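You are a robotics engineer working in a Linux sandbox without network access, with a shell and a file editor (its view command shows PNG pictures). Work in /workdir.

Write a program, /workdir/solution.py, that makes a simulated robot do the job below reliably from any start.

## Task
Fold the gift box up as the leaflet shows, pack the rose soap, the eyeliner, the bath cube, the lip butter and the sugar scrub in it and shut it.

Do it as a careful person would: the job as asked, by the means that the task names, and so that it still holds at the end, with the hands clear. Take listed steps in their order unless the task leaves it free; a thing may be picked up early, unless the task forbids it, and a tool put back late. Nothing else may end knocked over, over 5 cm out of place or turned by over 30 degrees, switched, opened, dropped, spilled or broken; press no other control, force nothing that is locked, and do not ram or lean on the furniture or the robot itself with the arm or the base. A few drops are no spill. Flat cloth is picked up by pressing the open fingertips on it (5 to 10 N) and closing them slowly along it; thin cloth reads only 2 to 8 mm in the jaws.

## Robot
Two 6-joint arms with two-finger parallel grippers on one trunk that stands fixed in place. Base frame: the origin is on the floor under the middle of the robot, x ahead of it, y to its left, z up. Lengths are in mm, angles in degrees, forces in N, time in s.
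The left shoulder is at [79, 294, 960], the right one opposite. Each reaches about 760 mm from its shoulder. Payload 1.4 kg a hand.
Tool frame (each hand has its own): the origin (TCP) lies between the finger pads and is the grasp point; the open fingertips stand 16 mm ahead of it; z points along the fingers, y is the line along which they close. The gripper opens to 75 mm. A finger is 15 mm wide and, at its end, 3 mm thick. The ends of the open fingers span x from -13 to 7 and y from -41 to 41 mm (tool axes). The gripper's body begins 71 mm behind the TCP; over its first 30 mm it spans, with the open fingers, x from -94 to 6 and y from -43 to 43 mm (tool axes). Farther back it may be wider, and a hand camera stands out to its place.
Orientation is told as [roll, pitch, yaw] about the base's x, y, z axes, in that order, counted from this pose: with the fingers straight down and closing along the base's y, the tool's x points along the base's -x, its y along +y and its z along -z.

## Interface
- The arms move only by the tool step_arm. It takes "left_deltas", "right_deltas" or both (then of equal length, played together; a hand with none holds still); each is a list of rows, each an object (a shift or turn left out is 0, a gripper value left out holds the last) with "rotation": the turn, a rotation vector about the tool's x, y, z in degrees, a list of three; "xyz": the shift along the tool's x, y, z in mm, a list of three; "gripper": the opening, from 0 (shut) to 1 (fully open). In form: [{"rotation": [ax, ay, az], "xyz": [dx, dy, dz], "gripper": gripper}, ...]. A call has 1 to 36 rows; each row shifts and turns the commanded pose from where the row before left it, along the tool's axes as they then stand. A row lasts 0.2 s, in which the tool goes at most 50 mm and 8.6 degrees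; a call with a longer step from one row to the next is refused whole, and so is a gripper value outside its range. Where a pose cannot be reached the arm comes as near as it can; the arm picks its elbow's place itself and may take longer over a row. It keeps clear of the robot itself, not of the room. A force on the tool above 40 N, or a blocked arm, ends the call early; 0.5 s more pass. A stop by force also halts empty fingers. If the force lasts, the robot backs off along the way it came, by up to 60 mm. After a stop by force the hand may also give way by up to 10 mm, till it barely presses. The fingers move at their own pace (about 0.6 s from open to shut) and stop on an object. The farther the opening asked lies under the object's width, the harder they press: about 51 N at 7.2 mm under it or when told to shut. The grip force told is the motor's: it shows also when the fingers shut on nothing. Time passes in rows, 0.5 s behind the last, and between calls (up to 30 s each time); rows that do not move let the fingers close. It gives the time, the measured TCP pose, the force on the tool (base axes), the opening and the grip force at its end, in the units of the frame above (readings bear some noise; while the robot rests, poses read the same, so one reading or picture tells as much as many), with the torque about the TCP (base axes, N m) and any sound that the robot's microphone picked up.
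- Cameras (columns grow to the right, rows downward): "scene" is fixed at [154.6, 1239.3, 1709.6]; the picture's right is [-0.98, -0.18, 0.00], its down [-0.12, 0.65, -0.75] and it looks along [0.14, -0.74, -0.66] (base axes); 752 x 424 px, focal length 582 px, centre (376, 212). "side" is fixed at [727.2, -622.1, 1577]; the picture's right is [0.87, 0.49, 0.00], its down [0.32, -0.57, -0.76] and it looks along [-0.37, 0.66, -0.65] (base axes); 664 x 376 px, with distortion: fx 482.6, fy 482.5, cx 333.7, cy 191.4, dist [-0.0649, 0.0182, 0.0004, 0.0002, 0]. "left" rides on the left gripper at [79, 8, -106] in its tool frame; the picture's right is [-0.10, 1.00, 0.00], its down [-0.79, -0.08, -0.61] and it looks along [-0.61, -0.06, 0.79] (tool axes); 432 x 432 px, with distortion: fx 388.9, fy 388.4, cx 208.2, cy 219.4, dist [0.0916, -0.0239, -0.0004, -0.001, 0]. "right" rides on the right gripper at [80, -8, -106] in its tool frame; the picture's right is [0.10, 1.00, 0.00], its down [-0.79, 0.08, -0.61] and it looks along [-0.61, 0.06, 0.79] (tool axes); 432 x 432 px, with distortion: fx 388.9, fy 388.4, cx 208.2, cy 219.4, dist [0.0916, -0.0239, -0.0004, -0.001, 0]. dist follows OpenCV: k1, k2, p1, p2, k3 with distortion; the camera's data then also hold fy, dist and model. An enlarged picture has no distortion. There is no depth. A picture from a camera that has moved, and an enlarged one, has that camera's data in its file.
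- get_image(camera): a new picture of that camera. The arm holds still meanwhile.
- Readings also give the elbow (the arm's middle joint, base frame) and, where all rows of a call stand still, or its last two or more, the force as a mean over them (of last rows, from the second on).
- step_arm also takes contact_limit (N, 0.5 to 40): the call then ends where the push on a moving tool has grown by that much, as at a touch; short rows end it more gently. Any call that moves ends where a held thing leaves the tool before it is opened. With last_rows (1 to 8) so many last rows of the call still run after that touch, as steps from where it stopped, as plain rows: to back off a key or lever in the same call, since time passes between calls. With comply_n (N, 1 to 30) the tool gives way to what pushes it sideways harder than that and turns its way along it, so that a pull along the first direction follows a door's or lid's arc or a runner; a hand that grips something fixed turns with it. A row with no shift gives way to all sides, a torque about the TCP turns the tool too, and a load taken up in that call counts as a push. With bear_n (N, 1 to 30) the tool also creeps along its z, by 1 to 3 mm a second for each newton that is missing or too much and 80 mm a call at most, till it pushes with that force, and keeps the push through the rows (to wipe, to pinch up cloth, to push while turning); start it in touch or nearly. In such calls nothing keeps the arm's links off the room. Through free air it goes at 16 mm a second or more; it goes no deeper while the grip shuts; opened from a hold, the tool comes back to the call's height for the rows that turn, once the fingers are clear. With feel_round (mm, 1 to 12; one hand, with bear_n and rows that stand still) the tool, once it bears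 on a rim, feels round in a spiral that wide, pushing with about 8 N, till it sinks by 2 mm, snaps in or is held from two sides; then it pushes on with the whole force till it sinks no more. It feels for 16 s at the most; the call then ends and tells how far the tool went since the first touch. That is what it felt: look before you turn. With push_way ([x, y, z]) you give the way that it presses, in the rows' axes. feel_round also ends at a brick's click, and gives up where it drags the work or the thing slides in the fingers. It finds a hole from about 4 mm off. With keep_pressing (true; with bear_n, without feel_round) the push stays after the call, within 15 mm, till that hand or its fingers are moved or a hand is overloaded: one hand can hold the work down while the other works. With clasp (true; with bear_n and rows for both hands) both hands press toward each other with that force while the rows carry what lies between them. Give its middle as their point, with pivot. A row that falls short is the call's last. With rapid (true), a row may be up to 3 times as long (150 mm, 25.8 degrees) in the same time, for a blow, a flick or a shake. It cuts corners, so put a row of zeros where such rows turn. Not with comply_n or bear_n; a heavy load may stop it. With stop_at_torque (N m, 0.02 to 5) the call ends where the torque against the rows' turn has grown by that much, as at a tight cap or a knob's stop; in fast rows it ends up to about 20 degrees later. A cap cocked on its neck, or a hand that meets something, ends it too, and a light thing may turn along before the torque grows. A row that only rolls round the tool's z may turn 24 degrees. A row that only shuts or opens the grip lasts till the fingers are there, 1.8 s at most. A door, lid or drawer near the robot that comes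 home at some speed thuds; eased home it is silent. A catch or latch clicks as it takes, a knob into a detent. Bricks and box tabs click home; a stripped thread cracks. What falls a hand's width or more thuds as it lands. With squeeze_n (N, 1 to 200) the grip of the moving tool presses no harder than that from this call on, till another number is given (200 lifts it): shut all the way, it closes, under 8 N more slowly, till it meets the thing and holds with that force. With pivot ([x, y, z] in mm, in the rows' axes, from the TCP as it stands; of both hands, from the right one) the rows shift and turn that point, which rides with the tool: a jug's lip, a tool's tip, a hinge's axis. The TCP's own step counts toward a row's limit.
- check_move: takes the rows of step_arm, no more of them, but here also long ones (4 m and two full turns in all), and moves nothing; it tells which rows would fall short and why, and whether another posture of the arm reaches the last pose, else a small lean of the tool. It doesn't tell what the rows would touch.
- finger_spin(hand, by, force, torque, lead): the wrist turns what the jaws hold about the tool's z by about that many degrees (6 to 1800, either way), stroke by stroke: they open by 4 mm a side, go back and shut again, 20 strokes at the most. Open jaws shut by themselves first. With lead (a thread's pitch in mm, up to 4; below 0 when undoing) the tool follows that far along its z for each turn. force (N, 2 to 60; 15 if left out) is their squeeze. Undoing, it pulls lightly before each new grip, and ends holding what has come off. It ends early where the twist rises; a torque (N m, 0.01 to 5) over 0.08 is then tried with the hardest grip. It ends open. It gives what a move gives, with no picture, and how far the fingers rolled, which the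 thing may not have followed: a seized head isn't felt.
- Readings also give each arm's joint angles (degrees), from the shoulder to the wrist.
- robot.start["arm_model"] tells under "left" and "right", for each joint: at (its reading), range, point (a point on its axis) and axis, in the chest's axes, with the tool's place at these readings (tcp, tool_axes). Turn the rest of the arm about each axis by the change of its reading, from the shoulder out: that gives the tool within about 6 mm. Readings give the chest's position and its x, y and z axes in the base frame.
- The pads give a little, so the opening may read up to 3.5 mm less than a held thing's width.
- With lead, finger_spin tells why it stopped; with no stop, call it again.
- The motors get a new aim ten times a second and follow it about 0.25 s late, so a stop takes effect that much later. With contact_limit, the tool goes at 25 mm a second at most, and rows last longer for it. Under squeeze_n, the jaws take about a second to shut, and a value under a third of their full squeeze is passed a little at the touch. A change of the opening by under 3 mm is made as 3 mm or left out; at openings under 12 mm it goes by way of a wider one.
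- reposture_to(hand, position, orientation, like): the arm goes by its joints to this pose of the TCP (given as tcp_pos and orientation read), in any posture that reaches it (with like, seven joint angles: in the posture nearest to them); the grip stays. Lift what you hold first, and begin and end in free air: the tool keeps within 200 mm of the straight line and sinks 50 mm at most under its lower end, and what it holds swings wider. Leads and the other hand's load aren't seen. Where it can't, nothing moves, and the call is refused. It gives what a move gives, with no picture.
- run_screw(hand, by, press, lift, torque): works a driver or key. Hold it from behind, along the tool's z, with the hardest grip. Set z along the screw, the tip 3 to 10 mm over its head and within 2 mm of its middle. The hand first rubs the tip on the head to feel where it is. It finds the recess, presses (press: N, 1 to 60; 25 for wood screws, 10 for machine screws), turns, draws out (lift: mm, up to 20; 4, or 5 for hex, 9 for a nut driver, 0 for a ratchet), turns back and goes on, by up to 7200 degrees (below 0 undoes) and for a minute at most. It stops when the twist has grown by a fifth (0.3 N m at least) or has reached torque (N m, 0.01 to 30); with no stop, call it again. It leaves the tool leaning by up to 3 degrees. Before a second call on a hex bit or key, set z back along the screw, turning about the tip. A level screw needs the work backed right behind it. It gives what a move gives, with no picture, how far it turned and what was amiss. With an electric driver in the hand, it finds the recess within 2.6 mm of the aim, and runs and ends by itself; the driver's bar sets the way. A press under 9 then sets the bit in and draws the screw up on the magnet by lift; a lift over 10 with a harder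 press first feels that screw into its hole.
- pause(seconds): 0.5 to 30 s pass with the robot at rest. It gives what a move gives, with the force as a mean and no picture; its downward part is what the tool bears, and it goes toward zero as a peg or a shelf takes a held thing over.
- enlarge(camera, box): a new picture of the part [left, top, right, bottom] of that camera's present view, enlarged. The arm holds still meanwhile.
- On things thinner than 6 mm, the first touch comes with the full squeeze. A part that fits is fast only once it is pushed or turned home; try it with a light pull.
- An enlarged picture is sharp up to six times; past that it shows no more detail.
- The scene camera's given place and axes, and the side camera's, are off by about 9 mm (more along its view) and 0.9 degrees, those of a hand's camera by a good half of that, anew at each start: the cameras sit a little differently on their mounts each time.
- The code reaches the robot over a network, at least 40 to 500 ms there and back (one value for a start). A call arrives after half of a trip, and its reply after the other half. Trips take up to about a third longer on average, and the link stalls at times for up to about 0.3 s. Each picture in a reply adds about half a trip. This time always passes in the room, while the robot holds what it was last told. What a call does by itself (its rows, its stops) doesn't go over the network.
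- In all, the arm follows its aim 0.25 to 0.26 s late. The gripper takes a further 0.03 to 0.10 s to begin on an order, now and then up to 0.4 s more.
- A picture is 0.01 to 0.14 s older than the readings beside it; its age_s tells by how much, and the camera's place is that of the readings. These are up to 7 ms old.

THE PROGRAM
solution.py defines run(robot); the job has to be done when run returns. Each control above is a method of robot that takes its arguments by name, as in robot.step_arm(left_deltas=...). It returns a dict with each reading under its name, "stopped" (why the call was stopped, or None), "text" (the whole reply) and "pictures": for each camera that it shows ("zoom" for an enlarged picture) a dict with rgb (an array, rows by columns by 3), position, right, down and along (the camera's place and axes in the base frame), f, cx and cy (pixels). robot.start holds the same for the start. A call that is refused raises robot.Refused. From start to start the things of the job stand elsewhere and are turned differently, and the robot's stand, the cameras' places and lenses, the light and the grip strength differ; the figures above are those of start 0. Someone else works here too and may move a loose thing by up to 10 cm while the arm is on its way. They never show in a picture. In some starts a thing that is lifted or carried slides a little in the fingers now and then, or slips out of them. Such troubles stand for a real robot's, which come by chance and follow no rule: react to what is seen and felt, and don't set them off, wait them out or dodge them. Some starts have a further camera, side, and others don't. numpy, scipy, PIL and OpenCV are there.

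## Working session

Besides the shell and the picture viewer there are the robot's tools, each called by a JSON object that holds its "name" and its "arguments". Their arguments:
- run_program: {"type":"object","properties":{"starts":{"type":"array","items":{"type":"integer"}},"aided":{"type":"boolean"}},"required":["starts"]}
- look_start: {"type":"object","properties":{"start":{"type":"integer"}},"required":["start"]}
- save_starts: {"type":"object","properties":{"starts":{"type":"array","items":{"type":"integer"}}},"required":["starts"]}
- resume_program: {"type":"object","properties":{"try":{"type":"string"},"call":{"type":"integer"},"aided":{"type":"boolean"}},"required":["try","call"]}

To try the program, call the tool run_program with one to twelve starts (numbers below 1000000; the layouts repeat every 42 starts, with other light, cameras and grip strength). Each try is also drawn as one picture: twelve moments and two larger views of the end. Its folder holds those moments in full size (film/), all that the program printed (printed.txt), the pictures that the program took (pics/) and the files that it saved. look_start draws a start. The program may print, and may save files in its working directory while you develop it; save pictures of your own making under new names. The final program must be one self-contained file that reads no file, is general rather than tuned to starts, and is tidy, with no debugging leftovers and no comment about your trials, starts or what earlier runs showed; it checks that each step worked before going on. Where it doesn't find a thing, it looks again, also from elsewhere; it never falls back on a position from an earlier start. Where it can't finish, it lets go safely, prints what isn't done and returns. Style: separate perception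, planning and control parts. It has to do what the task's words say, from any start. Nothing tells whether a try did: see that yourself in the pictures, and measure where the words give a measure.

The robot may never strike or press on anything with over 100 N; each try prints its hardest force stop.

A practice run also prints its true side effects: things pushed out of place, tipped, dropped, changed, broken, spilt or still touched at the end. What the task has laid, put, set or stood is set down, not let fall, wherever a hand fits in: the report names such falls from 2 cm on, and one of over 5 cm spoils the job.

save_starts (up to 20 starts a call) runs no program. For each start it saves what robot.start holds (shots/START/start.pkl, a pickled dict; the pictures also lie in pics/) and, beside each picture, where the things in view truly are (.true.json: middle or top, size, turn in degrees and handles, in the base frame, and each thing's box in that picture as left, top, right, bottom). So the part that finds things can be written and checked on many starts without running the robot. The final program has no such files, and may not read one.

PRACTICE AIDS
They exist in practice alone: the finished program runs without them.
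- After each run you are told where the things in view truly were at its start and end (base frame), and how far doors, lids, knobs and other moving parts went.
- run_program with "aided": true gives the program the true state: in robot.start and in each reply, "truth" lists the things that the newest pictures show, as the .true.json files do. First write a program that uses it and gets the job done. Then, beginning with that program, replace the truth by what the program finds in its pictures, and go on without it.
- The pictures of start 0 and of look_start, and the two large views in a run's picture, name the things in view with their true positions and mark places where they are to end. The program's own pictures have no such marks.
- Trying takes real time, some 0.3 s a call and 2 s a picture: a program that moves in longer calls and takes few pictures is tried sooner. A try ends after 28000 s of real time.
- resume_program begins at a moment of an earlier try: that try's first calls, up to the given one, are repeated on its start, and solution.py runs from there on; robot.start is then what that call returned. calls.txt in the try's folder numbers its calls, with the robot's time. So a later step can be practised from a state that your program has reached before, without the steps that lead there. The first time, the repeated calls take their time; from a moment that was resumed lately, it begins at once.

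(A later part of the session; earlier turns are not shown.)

```bash
cd /workdir && cat src/m_job.py
```

```text
# ======================================================================================
# Control: looking and moving about
# ======================================================================================

FAINT_SIGHT, PLAIN_SIGHT = 0.45, 0.72
NEAR_LOOK, FAR_LOOK = (210, 300), (260, 380)


def moves_of(plan, work):
    if not plan.moves:
        raise Trouble(f"the hands find no room to {work}")
    return plan.moves


class Worker:
    """Keeps the picture of the table up to date, and brings the hands to where they work."""

    def __init__(self, robot):
        self.belief = Belief()
        self.hands = Hands(robot, self.belief)
        self.gifts, self.leaflet, self.table = all_gifts(), None, None
        self.calibrated, self.busy, self.random = set(), set(), np.random.default_rng(0)

    @property
    def box(self):
        return self.belief.box

    @property
    def idle(self):
        return [side for side in SIGN if side not in self.busy]

    @property
    def world(self):
        return World(self.box, self.leaflet, [gift for gift in self.gifts if gift.place is not None],
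                     {side: self.belief.model(side) for side in SIGN}, {side: self.hands.posture(side) for side in SIGN},
                     dict(self.hands.jaws), {side: 0 if side in self.calibrated else 20 for side in SIGN}, self.table)

    def travel(self, side, posture, opening):
        for _ in range(3):
            path = self.world.route(side, posture, max(opening, self.hands.jaws[side]))
            if path and self.hands.travel(side, path, opening):
                return
            if not path and posture is not PARKED and OTHER[side] in self.idle:
                self.park(OTHER[side])
        raise Trouble(f"the {side} arm finds no free way")

    def park(self, side):
        self.travel(side, PARKED, self.hands.jaws[side])

    def make_way(self, side, steps):
        """Park the other arm if it is idle and near some steps of this one."""
        world, other = self.world, OTHER[side]
        spheres = world.models[other].spheres(world.postures[other], JAWS)
        if other in self.idle and (between_arms(world.spheres(side, steps), spheres) - RADII).min() < 15:
            self.park(other)

    def go(self, side, step):
        self.make_way(side, [step])
        self.travel(side, self.belief.model(side).posture(step.pose, exact=True), step.opening)

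    def approach(self, move):
        self.make_way(move.side, move.key_steps())
        self.go(move.side, move.hover)
        self.busy.add(move.side)

    def begin(self, move):
        self.approach(move)
        self.hands.settle(move.side, move.hover, 2.0)
        if not self.hands.move(move.side, move.steps[0]):
            raise Trouble(f"the {move.side} hand met something")

    def work(self, ways, **options):
        if not self.hands.insist(ways, **options):
            raise Trouble(f"the {' and '.join(ways)} hand was stopped")

    def let_go(self, side, gap=0.0, way=UP * HOVER):
        """Stop pressing, open the jaws by a gap, and draw the hand back."""
        step = self.hands.step(side)
        if gap:
            step = replace(step, opening=min(self.hands.width(side) + gap, JAWS))
        self.hands.insist({side: [step, step, step] + step.line(step.shifted(way), 4)}, squeeze_n=200)
        self.busy.discard(side)

    def release(self):
        """Let go with each hand that is at work."""
        for side in sorted(self.busy):
            self.let_go(side, 25 * (self.hands.width(side) > 1), HOVER * unit(UP - self.hands.pose(side).axes[:, 2]))

    def withdraw(self):
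        for side in SIGN:
            self.park(side)

    def look(self, name):
        """Fit the box to a new picture; tells whether it fits."""
        border = 10 + 2 * self.belief.doubts()[0]
        frame = None if name in SIGN else self.belief.camera(self.hands.samples[name]).frame(self.box.corners(), max(border, 25))
        return self.belief.update(self.hands.picture(name, frame)) > GOOD_FIT

    def look_well(self, sides, distances):
        """Look at the box from where one of some hands learns most."""
        world, options = self.world, []
        for side in sides:
            for posture in lookouts(world, side, self.box.corners(), distances, self.random):
                gain = self.belief.promise(self.hands.samples[side].moved({**world.postures, side: posture}))
                options.append((gain - 0.02 * world.effort(side, posture), side, posture))
        if not options:
            return False
        _, side, posture = max(options, key=lambda option: option[0])
        self.travel(side, posture, JAWS)
        return self.look(side)

    def inspect(self):
        """Look at the box till its place and its creases are known. Creases that weren't worked on may stay hidden.

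        Where a few pictures don't settle it, the search begins anew, wider and with the arms out of the way.
        """
        belief = self.belief
        worked = belief.doubts()[3:] > 3
        for attempt in range(12):
            if attempt in (4, 8):
                belief.expect(shift=5 * attempt)
                self.withdraw()
            if attempt % 4 == 0:
                self.look("scene")
            if (self.look_well(self.idle, (220, 380)) and belief.doubts()[:3].max() < 2
                    and (belief.doubts()[3:] * (worked | (attempt < 3))).max() < min(3 + attempt, DOUBT)):
                return belief.drop_doubts()
        raise Trouble("the box can't be made out")

    def find_box(self):
        """Find the blank and the leaflet, and learn how the arms and cameras truly stand."""
        scene = self.hands.picture("scene")
        self.belief.mask(scene)
        self.leaflet = find_leaflet(scene, self.belief.camera(scene))[0]
        for name in ("scene", "left", "right"):
            view = scene if name == "scene" else self.hands.picture(name)
            if self.belief.find_blank(view) > 0.1 and self.belief.update(view) > GOOD_FIT:
                break
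        else:
            raise Trouble("the blank can't be seen")
        for side in SIGN:
            if sum(self.look_well([side], (190, 330)) for _ in range(5)) < 3:
                raise Trouble(f"the {side} camera can't make the blank out")
            self.calibrated.add(side)
            self.park(side)
        self.look("scene")
        later = self.hands.picture("scene")
        self.belief.mask(later)
        self.leaflet = max((find_leaflet(view, self.belief.camera(view)) for view in (scene, later)), key=lambda found: found[1])[0]


# ======================================================================================
# Control: the gifts
# ======================================================================================

class Carrier(Worker):
    """Finds the gifts and carries them."""

    def sight(self, gift, view):
        self.belief.mask(view)
        return find_gift(view, self.belief.camera(view), gift, self.world)

    def spot(self, gift, view):
        """Take a gift's place from a picture if it plainly shows there."""
        score, place, level = self.sight(gift, view)
        if score > PLAIN_SIGHT:
            gift.found(place, level)
        return score > PLAIN_SIGHT

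    def look_down(self, point, distances):
        """A picture of a point and what is around it, from as steeply above as a hand can take it; or None."""
        world, options = self.world, []
        for side in self.idle:
            for posture in lookouts(world, side, [point], distances, self.random):
                eye = world.models[side].pose(posture).at(LENS[side])
                shown = np.mean(world.box.crossings(eye, point + grid((0, 0, 0), (25, 25, 0), (25, 25, 1))).min(0) > 0)
                options.append((unit(eye - point)[2] + shown - 0.002 * world.effort(side, posture), side, posture))
        if not options:
            return None
        _, side, posture = max(options, key=lambda option: option[0])
        self.travel(side, posture, JAWS)
        return self.hands.picture(side)

    def hints(self, gift):
        """Where to look for a gift, and from how far: where the scene camera shows it, where it last lay, then all around."""
        for last in (gift.place, None):
            score, place, _ = self.sight(gift, self.hands.picture("scene"))
            yield from ((point, NEAR_LOOK) for point in (place if score > FAINT_SIGHT else None, last) if point is not None)
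            self.withdraw()
        around = grid((470, -60, 0), (190, 280, 0), (127, 140, 1)) + flat(self.random.uniform(-50, 50, 2))
        first = self.box.at(0, -300) if gift.place is None else gift.place
        yield from ((point, FAR_LOOK) for point in sorted(around, key=lambda point: np.linalg.norm(point - flat(first))))

    def seek(self, gift):
        """Find a gift with a hand's camera. What shows off the point looked at is looked at once more, from another side."""
        for point, first in self.hints(gift):
            for distances in (first, NEAR_LOOK):
                view = self.look_down(flat(point, TABLE_Z + 22), distances)
                score, place, level = self.sight(gift, view) if view else (0, None, None)
                if score < FAINT_SIGHT:
                    break
                if score > PLAIN_SIGHT and np.linalg.norm((place - point)[:2]) < 30:
                    return gift.found(place, level)
                point = place
        raise Trouble(f"the {gift.name} can't be found")

    def find_gifts(self):
        """Find the gifts that aren't packed; the black one last, as the others may be taken for it."""
        for gift in sorted(self.gifts, key=lambda gift: gift.hues is None):
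            if gift.level == TABLE_Z:
                self.seek(gift)
        self.table = self.table or Table(self.box, self.leaflet, self.gifts)

    def recover(self):
        """See how things stand after a step has gone wrong."""
        self.withdraw()
        if self.table:
            self.belief.expect()
            self.inspect()
            with contextlib.suppress(Trouble):
                self.find_gifts()

    def reach_for(self, gift, goals, level):
        """Bring a hand over a gift, following it if it has been moved; gives the plan to carry it from there."""
        for _ in range(6):
            plan = plan_carry(self.world, gift, goals, level)
            if plan is None:
                raise Trouble(f"the hands find no way to carry the {gift.name}")
            grip, before = plan[0], gift.place
            self.make_way(grip.side, plan[2])
            self.go(grip.side, grip.lookout)
            seen = self.spot(gift, self.hands.picture(grip.side))
            if not seen:
                self.seek(gift)
            if np.abs(gift.place - before).max() < 10 and (plan := best_carry(self.world, [(0, grip)], goals, level)):
                if not seen:
                    self.make_way(grip.side, plan[2])
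                    self.go(grip.side, grip.lookout)
                return plan
        raise Trouble(f"the {gift.name} doesn't stay in its place")

    def carry(self, gift, goals, level):
        """Take a gift to one of some places, or back if the way is barred; set it down, and see where it lies."""
        grip, place, steps = self.reach_for(gift, goals, level)
        side, hands, around = grip.side, self.hands, grip.around(9)
        shut, least = replace(around, opening=0), grip.width - 8
        self.busy.add(side)
        hands.move(side, around.shifted(UP * 24))
        hands.settle(side, around.shifted(UP * 24))
        gift.set_down = False
        if hands.move(side, around, 8) and hands.follow({side: [shut] * 2}, squeeze_n=14) and hands.width(side) > least:
            if not hands.follow({side: steps[:-1]}) and hands.width(side) > least:
                steps, place, level = steps[hands.progress::-1] + [shut], grip.place, gift.level
                hands.follow({side: steps[:-1]})
            if hands.width(side) > least:
                hands.touch(side, steps[-1])
                gift.place, gift.level, gift.set_down = place, level, True
        self.let_go(side, 9)
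        if not (gift.set_down and hands.move(side, replace(grip, skew=0).lookout) and self.spot(gift, hands.picture(side))):
            self.seek(gift)

    def clear(self, boxes, spheres):
        """Set the gifts aside that lie in the way of some work; gives those that have to stay."""
        for _ in range(2 * len(self.gifts)):
            errand = next_aside(self.world, in_the_way(self.gifts, boxes, spheres), boxes, spheres)
            if not errand:
                break
            self.carry(*errand)
        return in_the_way(self.gifts, boxes, spheres)

    def pack(self):
        """Lay each gift on its bed, where it is clear of the lid's flaps."""
        carries = dict.fromkeys(self.gifts, 0)
        while errand := next_to_pack(self.world, [gift for gift, count in carries.items()
                                                  if count < 6 and not bedded(self.box, gift, 9 + 3 * count)]):
            carries[errand[0]] += 1
            self.carry(*errand)
        for gift in self.gifts:
            if gift.level == TABLE_Z:
                raise Trouble(f"the {gift.name} can't be laid in the box")


# ======================================================================================
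# Control: the box
# ======================================================================================

class Folder(Carrier):
    """Folds the box and shuts it."""

    def arrange(self, planner, work):
        """Move the box, and the gifts in its way, till a planner finds good moves for some work; gives these."""
        fixed = []
        for attempt in range(6):
            world = self.world
            place, plan = best_place(world, planner, fixed)
            if place is None or attempt > 1 + len(fixed):
                crowded = planner(world)
                if crowded.moves and (attempt > 1 or crowded.cost < plan.cost + 8):
                    return crowded.moves
            spheres = [centres for move in moves_of(plan, work) for centres in world.spheres(move.side, move.key_steps())]
            staying = self.clear([self.box] if place is None else slide(self.box, place), spheres)
            if set(staying) - set(fixed):
                fixed = [gift for gift in self.gifts if gift in fixed + staying]
            elif place is not None:
                self.slide(*moves_of(plan_slide(self.world, place), "slide the box"))
        raise Trouble(f"the hands find no room to {work}")

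    def slide(self, move):
        side, steps = move.side, move.steps
        if steps[0].force.any():
            self.approach(move)
            rise = UP * self.hands.touch(side, steps[0].pressing(NO_FORCE))
            steps = [step.shifted(rise) for step in [steps[0].pressing(steps[0].force * UP)] * 2 + steps]
        else:
            self.begin(move)
            steps = [replace(steps[0], opening=0)] * 2 + steps[1:]
        self.work({side: steps}, squeeze_n=15)
        self.let_go(side, 26)
        self.belief.expect(place=move.boxes[-1].place, shift=17)
        self.inspect()

    def hold(self, hold):
        side, step = hold.side, hold.steps[0]
        self.approach(hold)
        free = step.pressing(NO_FORCE)
        rise = UP * self.hands.touch(side, free)
        self.work({side: free.shifted(rise).line(step.shifted(rise), 4)[1:]})

    def stroke(self, flap, work, misses=0):
        """Make one stroke at a flap, staying at its peak so that the crease sets, and see what it has done."""
        hands = self.hands
        stroke, = self.arrange(lambda world: plan_stroke(world, flap, misses), work)
        side = stroke.side
        self.approach(stroke)
        self.look(side)
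        stroke = stroke.renewed(self.box)
        stroke = replace(stroke, hinge=stroke.hinge + UP * hands.touch(side, stroke.start))
        if hands.insist({side: stroke.press()}, squeeze_n=7) and hands.insist({side: stroke.steps()}, squeeze_n=stroke.squeeze):
            hands.wait(stroke.seconds)
            hands.insist({side: stroke.release()}, squeeze_n=200)
        else:
            here = hands.step(side)
            opened = replace(here, opening=JAWS).shifted(UP * ((JAWS - here.opening) / 2 * abs(here.pose.axes[2, 1]) + 5))
            hands.insist({side: here.line(opened, 5) + opened.line(replace(stroke.hover, opening=JAWS), 6)}, squeeze_n=200)
        self.busy.discard(side)
        self.belief.expect({flap.creases[-1]: stroke.outcome})
        self.inspect()
        return stroke

    def fold(self, name, goal, least):
        """Bend a flap till it rests at its goal, or till more strokes would gain nothing."""
        flap, full_strokes, misses = FLAPS[name], 0, 0
        for _ in range(16):
            angle = flap.angle(self.box)
            if angle >= (goal if full_strokes < 3 else least):
                return
            full_strokes += self.stroke(flap, f"fold the {name} up", misses).peak == flap.peak
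            misses += flap.angle(self.box) < angle + 3
        if flap.angle(self.box) < least:
            raise Trouble(f"the {name} doesn't stay up")

    def fold_sides(self):
        for name in sorted(SIDES, key=lambda name: plan_stroke(self.world, FLAPS[name]).cost):
            self.fold(name, 82, 76)

    def fold_ears(self):
        """Fold the four ears in. The inner wall's edge is eased off the table first, as there is no room for that later."""
        if max(self.box[ear] for ear in EARS[2:]) < 20:
            self.fold("inner", 14, 10)
        for ear in EARS:
            for attempt in itertools.count():
                if self.box[ear] > 72 - 4 * attempt:
                    break
                if attempt == 4:
                    raise Trouble(f"the {ear} doesn't stay in")
                self.push_ear(ear)

    def push_ear(self, ear):
        hold, push = self.arrange(lambda world: plan_ear(world, ear), f"fold the {ear} in")
        wall = PANELS[ear].parent
        self.hold(hold)
        self.begin(push)
        self.belief.expect({ear: (85, 20), wall: (self.box[wall] - 4, 3.5)})
        self.work({push.side: push.steps})
        self.hands.wait(2)
        self.work({push.side: [step.pressing(NO_FORCE) for step in push.steps[-2:-7:-1]]})
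        self.let_go(push.side)
        self.let_go(hold.side)
        self.inspect()

    def roll_front(self):
        """Fold the front wall up and roll it over the ears till its tabs sit in the floor's slots."""
        for attempt in itertools.count():
            if self.box["front"] > 82 and self.box["top"] + self.box["inner"] > 168:
                return
            if attempt == 3:
                raise Trouble("the front wall's tabs don't take")
            for name in SIDES:
                if self.box[name] < 82:
                    self.stroke(replace(FLAPS[name], peak=95), f"set the {name} upright")
            hold, roll = self.arrange(plan_roll, "roll the front wall")
            self.hold(hold)
            self.begin(roll)
            self.belief.expect({name: (angle, 3) for name, angle in zip(FRONT_WALL + SIDES, ROLL[-1][:3] + (88,) * 4)})
            locked = False
            try:
                for first, second in zip(roll.steps, roll.steps[1:]):
                    self.work({roll.side: first.line(second, 4)}, squeeze_n=30)
                self.let_go(hold.side)
                locked = 2 * CARD < self.hands.width(roll.side) and self.lock(roll.side, hold.side)
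            finally:
                angles = ((90, 2), (90, 2), (90, 2)) if locked else ((55, 20), (27, 5), (68, 20))
                self.belief.expect(dict(zip(FRONT_WALL, angles)))
            self.let_go(roll.side, 30 if locked else 52)
            self.inspect()

    def lock(self, pinching, pressing):
        """Press the rolled wall's top down, easing and renewing the pinch on it, till the tabs click."""
        hands, clicks = self.hands, self.hands.clicks
        self.look(pressing)
        press, = moves_of(plan_one(self.world, ridge_presses(self.box, pressing)), "press the front wall home")
        self.approach(press)
        ridge = press.steps[0].shifted(UP * hands.touch(pressing, press.steps[0]))
        for force in (12, 22, 29, 35, 35, 37):
            if hands.clicks > clicks + 1:
                break
            hands.follow({pressing: [ridge.pressing(-force * UP)] * 4})
            if force > 20:
                hands.grip(pinching, 13, squeeze_n=200)
                hands.grip(pinching, 0)
        self.let_go(pressing)
        self.park(pressing)
        return hands.clicks > clicks

    def fold_lid_flaps(self):
        for name in WINGS:
            self.fold(name, 83, 79)
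        self.fold("tuck", 52, 42)

    def raise_back(self):
        """Lift the lid off the table by its tuck, then push the back wall upright."""
        for attempt in itertools.count():
            box = self.box
            if box["back"] > 37 - 2 * attempt:
                return
            if attempt == 5:
                raise Trouble("the back wall doesn't stay up")
            if swing(box) < 14:
                self.bend(*self.arrange(plan_lift, "lift the lid"), {"back": (20, 8), "lid": (4, 8), "tuck": (box["tuck"] - 3, 4)})
            else:
                self.bend(*self.arrange(plan_back, "push the back wall up"), {"back": (42, 8), "lid": (box["lid"] + 4, 10)})

    def bend(self, hold, move, outcome):
        self.hold(hold)
        self.begin(move)
        self.belief.expect(outcome)
        self.work({move.side: move.steps[:move.peak]}, squeeze_n=15)
        self.hands.wait(4)
        self.work({move.side: move.steps[move.peak:]})
        self.let_go(move.side, move.hover.opening, -60 * move.steps[-1].pose.axes[:, 2])
        self.let_go(hold.side)
        self.inspect()

    def shut(self):
        """Push the lid over and down while the other hand holds the box and guides the tuck in; see that it stays."""
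        for attempt in itertools.count():
            if swing(self.box) > 176:
                return
            if attempt == 3:
                raise Trouble("the lid doesn't stay shut")
            guide, push = self.arrange(plan_shut, "shut the lid")
            self.begin(guide)
            self.begin(push)
            self.belief.expect({"back": (55, 20), "lid": (40, 30), "tuck": (self.box["tuck"], 20)})
            for i in range(0, len(push.steps), 5):
                self.work({move.side: move.steps[i:i + 5] for move in (guide, push)})
            self.hands.wait(4)
            self.belief.expect({name: (90, 2) for name in ("back", "lid", "tuck") + WINGS})
            self.release()
            self.withdraw()
            self.hands.wait(30)
            self.inspect()


# ======================================================================================
# Control: the job
# ======================================================================================

def run(robot):
    folder = Folder(robot)
    tasks = [("find the box", folder.find_box), ("find the gifts", folder.find_gifts), ("fold the sides up", folder.fold_sides),
             ("fold the ears in", folder.fold_ears), ("roll the front wall", folder.roll_front),
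             ("fold the lid's flaps", folder.fold_lid_flaps), ("fold the back wall up", folder.raise_back),
             ("pack the gifts", folder.pack), ("shut the lid", folder.shut), ("draw the hands back", folder.withdraw)]
    for done, (_, task) in enumerate(tasks):
        for attempt in range(4):
            try:
                if attempt:
                    folder.recover()
                task()
                break
            except (Trouble, robot.Refused) as trouble:
                reason = trouble
                folder.release()
        else:
            print(f"Not done: {', '.join(name for name, _ in tasks[done:])}. Reason: {reason}.")
            return
    print("The box is folded, packed and shut.")
```

```bash
cd /workdir && cat src/a_geometry.py src/b_robot.py
```

```text
"""Fold the gift box, pack the five gifts and shut it.

The file has five parts: geometry, models (robot and box), perception, planning and control.
Lengths are in mm, angles in degrees, forces in N.
"""
import contextlib
import copy
import itertools
import re
from dataclasses import dataclass, field, replace

import cv2
import numpy as np
from scipy import linalg, ndimage, spatial

# ======================================================================================
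# Geometry
# ======================================================================================

X, Y, UP = np.eye(3)
TABLE_Z = 740.0


def unit(v):
    v = np.asarray(v, float)
    return v / np.linalg.norm(v, axis=-1, keepdims=True)


def cross(a, b):
    return np.array([a[1] * b[2] - a[2] * b[1], a[2] * b[0] - a[0] * b[2], a[0] * b[1] - a[1] * b[0]])


def sind(angle):
    return np.sin(np.radians(angle))


def cosd(angle):
    return np.cos(np.radians(angle))


def wrap(angle, period=360.0):
    return (angle + period / 2) % period - period / 2


def turn(vector):
    """Rotation matrix of a rotation vector."""
    return cv2.Rodrigues(np.radians(np.asarray(vector, float)))[0]


def turn_vector(rotation):
    return np.degrees(cv2.Rodrigues(np.ascontiguousarray(rotation))[0].ravel())


def heading(angle):
    return np.array([cosd(angle), sind(angle), 0.0])


def bearing(v):
    return np.degrees(np.arctan2(v[1], v[0]))


def flat(p, z=0.0):
    return np.array([p[0], p[1], z], float)


def polygon_planes(polygon):
    """Outward normals and offsets of the sides of a convex polygon."""
    polygon = np.asarray(polygon, float)
    step = np.roll(polygon, -1, 0) - polygon
    normals = unit(np.stack([step[:, 1], -step[:, 0]], 1))
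    normals *= np.sign(((polygon - polygon.mean(0)) * normals).sum(1))[:, None]
    return normals, (normals * polygon).sum(1)


def sample_image(image, pixels):
    """Bilinear values of an image at pixel places of any shape."""
    places = np.asarray(pixels, np.float32).reshape(-1, 2)
    count = len(places)
    places = np.pad(places, ((0, -count % 1024 + 1024 * (count == 0)), (0, 0))).reshape(-1, 1024, 2)
    values = cv2.remap(image, places, None, cv2.INTER_LINEAR, borderMode=cv2.BORDER_REPLICATE)
    return values.reshape(-1, *image.shape[2:])[:count].reshape(np.shape(pixels)[:-1] + image.shape[2:])


def grid(centre, reach, step):
    """All places within `reach` of a centre, `step` apart on each axis."""
    return np.array(list(itertools.product(*[c + s * np.arange(-round(r / s), round(r / s) + 1)
                                             for c, r, s in zip(centre, reach, step)])))


def put(points, places):
    """Points, given in a thing's own axes, for each of its places (x, y, yaw): places x points x 3."""
    places = np.asarray(places, float)[..., None, :]
    c, s = cosd(places[..., 2]), sind(places[..., 2])
    x, y, z = np.asarray(points, float).T
    return np.stack([places[..., 0] + c * x - s * y, places[..., 1] + s * x + c * y, z + 0 * c], -1)


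def beyond_box(points, low, high):
    """Distance of points to an axis-parallel box, negative inside."""
    out = np.maximum(low - points, points - high)
    return np.linalg.norm(np.maximum(out, 0), axis=-1) + np.minimum(out.max(-1), 0)


@dataclass(frozen=True, eq=False)
class Pose:
    """A hand's pose: the point between its fingertips and its axes (z along the fingers, y across the jaws)."""
    point: np.ndarray
    axes: np.ndarray

    @classmethod
    def placing(cls, local, at, axes):
        """The pose that brings a point of the hand to a place."""
        return cls(at - axes @ local, axes)

    def at(self, local):
        return self.point + self.axes @ local

    def shifted(self, shift):
        return Pose(self.point + shift, self.axes)

    def backed(self, distance):
        return self.shifted(-distance * self.axes[:, 2])

    def turned(self, vector, about):
        rotation = turn(vector)
        return Pose(about + rotation @ (self.point - about), rotation @ self.axes)

    def gap(self, other):
        """Distance and angle to another pose."""
        return np.linalg.norm(other.point - self.point), np.linalg.norm(turn_vector(self.axes.T @ other.axes))

    def toward(self, other, share):
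        return Pose(self.point + share * (other.point - self.point),
                    self.axes @ turn(share * turn_vector(self.axes.T @ other.axes)))


def hand_axes(across, tilt=0.0, lean=0.0, flip=1):
    """Axes of a hand that points down and closes along `across`.

    `tilt` swings the wrist away from `across`, `lean` swings it toward the hand's camera,
    and `flip` (1 or -1) picks the side on which the camera stands.
    """
    y = flip * across
    upright = np.stack([cross(y, -UP), y, -UP], 1)
    return turn(cross(across, UP) * tilt) @ upright @ turn(-Y * lean)


@dataclass(frozen=True, eq=False)
class Camera:
    """A pinhole camera; the columns of `axes` are its right, down and along directions."""
    position: np.ndarray
    axes: np.ndarray
    focal: np.ndarray
    centre: np.ndarray
    dist: np.ndarray
    size: np.ndarray

    @classmethod
    def of(cls, picture):
        axes = np.stack([picture[k] for k in ("right", "down", "along")], 1).astype(float)
        u, _, vt = np.linalg.svd(axes)
        return cls(np.array(picture["position"], float), u @ vt,
                   np.array([picture["f"], picture.get("fy", picture["f"])], float),
                   np.array([picture["cx"], picture["cy"]], float),
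                   np.array(picture.get("dist", np.zeros(5)), float),
                   np.array(picture["rgb"].shape[1::-1]))

    def placed(self, position, axes):
        return replace(self, position=position, axes=axes)

    def nudged(self, change):
        """The camera shifted and turned by six numbers in its own axes."""
        return self.placed(self.position + self.axes @ change[:3], self.axes @ turn(change[3:]))

    def depth(self, points):
        return (points - self.position) @ self.axes[:, 2]

    def project(self, points):
        local = (points - self.position) @ self.axes
        xy = local[..., :2] / np.maximum(local[..., 2:], 1.0)
        if self.dist.any():
            k1, k2, p1, p2, k3 = self.dist
            x, y = xy[..., 0], xy[..., 1]
            r2 = np.minimum(x * x + y * y, 1.5)
            gain = 1 + r2 * (k1 + r2 * (k2 + r2 * k3))
            xy = np.stack([x * gain + 2 * p1 * x * y + p2 * (r2 + 2 * x * x),
                           y * gain + p1 * (r2 + 2 * y * y) + 2 * p2 * x * y], -1)
        return xy * self.focal + self.centre

    def rays(self, pixels):
        pixels = np.asarray(pixels, float)
        matrix = np.array([[self.focal[0], 0, self.centre[0]], [0, self.focal[1], self.centre[1]], [0, 0, 1]])
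        xy = cv2.undistortPoints(pixels.reshape(-1, 1, 2), matrix, self.dist).reshape(pixels.shape)
        return np.concatenate([xy, np.ones_like(xy[..., :1])], -1) @ self.axes.T

    def on_level(self, pixels, z):
        rays = self.rays(pixels)
        return self.position + rays * ((z - self.position[2]) / np.minimum(rays[..., 2:], -1e-3))

    def frame(self, points, border):
        """The part of the picture (left, top, right, bottom) around some points."""
        pixels = self.project(points)
        return np.clip([pixels.min(0) - border, pixels.max(0) + border], 0, self.size - 1).astype(int).ravel().tolist()

    def shows(self, pixels, border=2.0):
        return ((pixels > border) & (pixels < self.size - 1 - border)).all(-1)


# ======================================================================================
# Models: the robot
# ======================================================================================
# An arm is described in its zero posture, with the upper arm upright and the hand pointing ahead.

SIGN = {"left": 1, "right": -1}
OTHER = {"left": "right", "right": "left"}
JAWS = 75.0
TIP_AHEAD = 16.0
ZERO_JOINTS = np.array([0.0, 0.0, 90.0, 0.0, 90.0, 0.0])
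JOINT_LOW = np.array([-148.0, -88.0, 22.0, -88.0, 2.0, -118.0])
JOINT_HIGH = np.array([173.0, 118.0, 175.0, 88.0, 178.0, 118.0])
JOINT_POINTS = np.array([[60, 0, -40.9], [80, 0, 0], [80, 0, 264], [325, 0, 324], [399, 0, 363.5], [434.3, 0, 324]])
JOINT_AXES = {side: np.array([[0, 0, -s], Y, Y, Y, [0, 0, s], [-s, 0, 0]], float) for side, s in SIGN.items()}
ZERO_HAND = Pose(np.array([565.3 + TIP_AHEAD, 0.0, 280.0]), np.array([[0.0, 0, 1], [0, 1, 0], [-1, 0, 0]]))
SHOULDER = {side: np.array([60.0, 300.0 * s, 960.0]) for side, s in SIGN.items()}
LENS = {side: np.array([79.5, 8.0 * s, -122.0]) for side, s in SIGN.items()}
LENS_ALONG = {side: unit([-0.61, -0.06 * s, 0.79]) for side, s in SIGN.items()}
MASSES = ((1, (80, 0, 132), 1.3), (2, (200, 0, 320), 1.0), (3, (380, 0, 350), 0.46), (4, (420, 0, 324), 0.35),
          (5, (495, 0, 322), 1.1))
MOTOR_GIVE = np.degrees(1 / np.array([300.0, 350.0, 300.0, 20.0, 10.0, 13.0]))  # degrees for each N m
GEAR_GIVE = np.array([0.12, 0.04, 0.07, 0.45, 0.57, 0.31])  # the part that the readings don't show
_SPIN = {side: np.array([np.cross(np.eye(3), a) for a in axes]) for side, axes in JOINT_AXES.items()}


def link_frames(side, joints):
    """Rotation and origin of the six links, for one posture or many."""
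    joints = np.asarray(joints, float)
    angles = np.radians(joints - ZERO_JOINTS)[..., None, None]
    turns = np.eye(3) + np.sin(angles) * _SPIN[side] + (1 - np.cos(angles)) * (_SPIN[side] @ _SPIN[side])
    rotation, origin = np.eye(3), SHOULDER[side] * [0, 1, 1]
    rotations, origins = [], []
    for i, point in enumerate(JOINT_POINTS):
        turned = rotation @ turns[..., i, :, :]
        rotation, origin = turned, origin + (rotation - turned) @ point
        rotations.append(rotation)
        origins.append(origin)
    return np.stack(rotations, -3), np.stack(origins, -2)


def hand_pose(side, joints):
    rotations, origins = link_frames(side, joints)
    return Pose(origins[5] + rotations[5] @ ZERO_HAND.point, rotations[5] @ ZERO_HAND.axes)


def joint_lines(side, joints):
    """Axis of each joint and a point on it."""
    rotations, origins = link_frames(side, joints)
    return (np.einsum("nij,nj->ni", rotations, JOINT_AXES[side]),
            origins + np.einsum("nij,nj->ni", rotations, JOINT_POINTS))


def joint_torques(side, joints, force, at):
    axes, points = joint_lines(side, joints)
    return (axes * np.cross(at - points, force)).sum(1) / 1000


def sag(side, joints):
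    """How far the joints give under the arm's own weight."""
    rotations, origins = link_frames(side, joints)
    return GEAR_GIVE * sum(joint_torques(side, joints, -9.81 * mass * UP, origins[link] + rotations[link] @ centre)
                           * (np.arange(6) <= link) for link, centre, mass in MASSES)


def solve_joints(side, pose):
    """The joint angles for a pose; beyond the arm's reach they lie outside their range."""
    upper, fore, crook = 264.0, np.hypot(245, 60), np.degrees(np.arctan2(60, 245))
    wrist = pose.at([-44.0, 0.0, -166.3 - TIP_AHEAD]) - SHOULDER[side]
    yaw = bearing(wrist)
    m = turn(-UP * yaw) @ pose.axes @ ZERO_HAND.axes.T
    pitch = np.degrees(np.arctan2(-m[2, 0], m[0, 0]))
    swing = np.degrees(np.arcsin(np.clip(m[1, 0], -1, 1)))
    roll = np.degrees(np.arctan2(-m[1, 2], m[1, 1]))
    ahead, up = np.hypot(wrist[0], wrist[1]) - 20 - 74 * cosd(pitch), wrist[2] + 74 * sind(pitch)
    span = np.clip(np.hypot(ahead, up), 20, upper + fore - 0.01)
    shoulder = np.degrees(np.arctan2(ahead, up) - np.arccos((upper**2 + span**2 - fore**2) / (2 * upper * span)))
    elbow = 180 + crook - np.degrees(np.arccos((upper**2 + fore**2 - span**2) / (2 * upper * fore)))
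    elbow -= (np.hypot(ahead, up) - span) / 4
    s = SIGN[side]
    return np.array([-s * yaw, shoulder, elbow, pitch - shoulder - elbow + 90, 90 + s * swing, -s * roll])


def joint_room(joints):
    """How far the tightest joint is from its limit."""
    return np.minimum(joints - JOINT_LOW, JOINT_HIGH - joints).min(-1)


def _spheres():
    """Rows of link, centre, radius, jaw (-1, 1, or 0 for none) and part."""
    rows = [(0, (60, 0, -55), 48), (1, (80, 0, 0), 55), *[(1, (80, 0, z), 40) for z in (70, 130, 190)],
            (2, (80, 0, 264), 58), (2, (125, 0, 315), 48), *[(2, (x, 0, 324), 36) for x in (185, 230, 275)],
            (3, (325, 0, 324), 48), (3, (360, 0, 360), 38), (3, (399, 0, 392), 45), (4, (408, 0, 324), 40)]
    rows = [(link, centre, radius, 0, 0 if link < 2 else 1) for link, centre, radius in rows]
    body = [((-44, 0, -132), 33), ((85, 0, -128), 25), ((52, 0, -130), 13), ((22, 0, -128), 14)]
    body += [((x, y, -103), 20) for x in (-76, -44, -12) for y in (-26, 0, 26)]
    rows += [(5, ZERO_HAND.at(centre), radius, 0, 2) for centre, radius in body]
    for jaw in (-1, 1):
        for depth, radius, places in ((3, 3, (4, -4)), (14, 4, (3, -6, -14)), (28, 5, (2, -8, -17, -26)),
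                                      (44, 7, (0, -12, -24, -37)), (62, 11, (-3, -19, -35, -52)),
                                      (80, 13, (-8, -32, -56, -80))):
            rows += [(5, ZERO_HAND.at([x, jaw * (radius - 1), -depth]), radius, jaw, 4 if depth < 70 else 3)
                     for x in places]
    return [np.array(column) for column in zip(*rows)]


SPHERE_LINK, SPHERE_CENTRE, RADII, SPHERE_JAW, SPHERE_PART = _spheres()
UPPER_ARM, HAND, FINGERS = SPHERE_PART == 0, SPHERE_PART >= 2, SPHERE_PART == 4


def arm_spheres(side, joints, opening):
    """Centres of the spheres that cover an arm, for one posture or many."""
    rotations, origins = link_frames(side, joints)
    centres = SPHERE_CENTRE + (np.asarray(opening, float)[..., None] * SPHERE_JAW / 2)[..., None] * Y
    return origins[..., SPHERE_LINK, :] + (rotations[..., SPHERE_LINK, :, :] @ centres[..., None])[..., 0]


class ArmModel:
    """An arm as it truly is. Its errors: shift (3) and tilt (2) of its foot, and an offset for each joint.

    Postures are given as the motors read them.
    """
    USUAL_SAG = np.array([0.0, 0.35, 0.45, 0.15, 0.0, 0.0])

    def __init__(self, side, errors):
        self.side, self.offsets = side, errors[5:11]
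        self.tilt = turn(flat(errors[3:5]))
        self.shift = errors[:3] + SHOULDER[side] - self.tilt @ SHOULDER[side]

    def _placed(self, points):
        return points @ self.tilt.T + self.shift

    def _joints(self, posture):
        return posture + self.offsets + sag(self.side, posture)

    def pose(self, posture):
        pose = hand_pose(self.side, self._joints(posture))
        return Pose(self._placed(pose.point), self.tilt @ pose.axes)

    def spheres(self, postures, opening):
        return self._placed(arm_spheres(self.side, postures + self.offsets + self.USUAL_SAG, opening))

    def twists(self, posture):
        """The twist (turn, shift) by which each error moves the hand."""
        axes, points = joint_lines(self.side, self._joints(posture))
        lines = [(X, SHOULDER[self.side]), (Y, SHOULDER[self.side]), *zip(axes @ self.tilt.T, self._placed(points))]
        return [[0, 0, 0, *axis] for axis in np.eye(3)] + [np.radians([*axis, *cross(at, axis)]) for axis, at in lines]

    def posture(self, pose, exact=False):
        joints = solve_joints(self.side, Pose((pose.point - self.shift) @ self.tilt, self.tilt.T @ pose.axes))
        return joints - self.offsets - (sag(self.side, joints) if exact else self.USUAL_SAG)

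    def give(self, posture, force, contact):
        """How far beyond a posture the motors must aim so that a point of the hand presses with a force."""
        if not np.any(force):
            return np.zeros(6)
        return (MOTOR_GIVE + GEAR_GIVE) * joint_torques(self.side, posture, force, hand_pose(self.side, posture).at(contact))

    def stiffness(self, posture):
        """Force for each mm by which the fingertips are aimed under a level that they rest on."""
        torques = np.array([joint_torques(self.side, posture, axis, hand_pose(self.side, posture).point) for axis in np.eye(3)])
        return np.linalg.inv(1000 * torques * np.radians(MOTOR_GIVE + GEAR_GIVE) @ torques.T)[2, 2]


def beyond_trunk(points):
    """Distance to the plate that carries the arms and to the mast on it."""
    plate = beyond_box(points, np.array([-45.0, -450, 850]), np.array([165.0, 450, 893]))
    return np.minimum(plate, np.hypot(points[..., 0] + 50, points[..., 1]) - 45)
```

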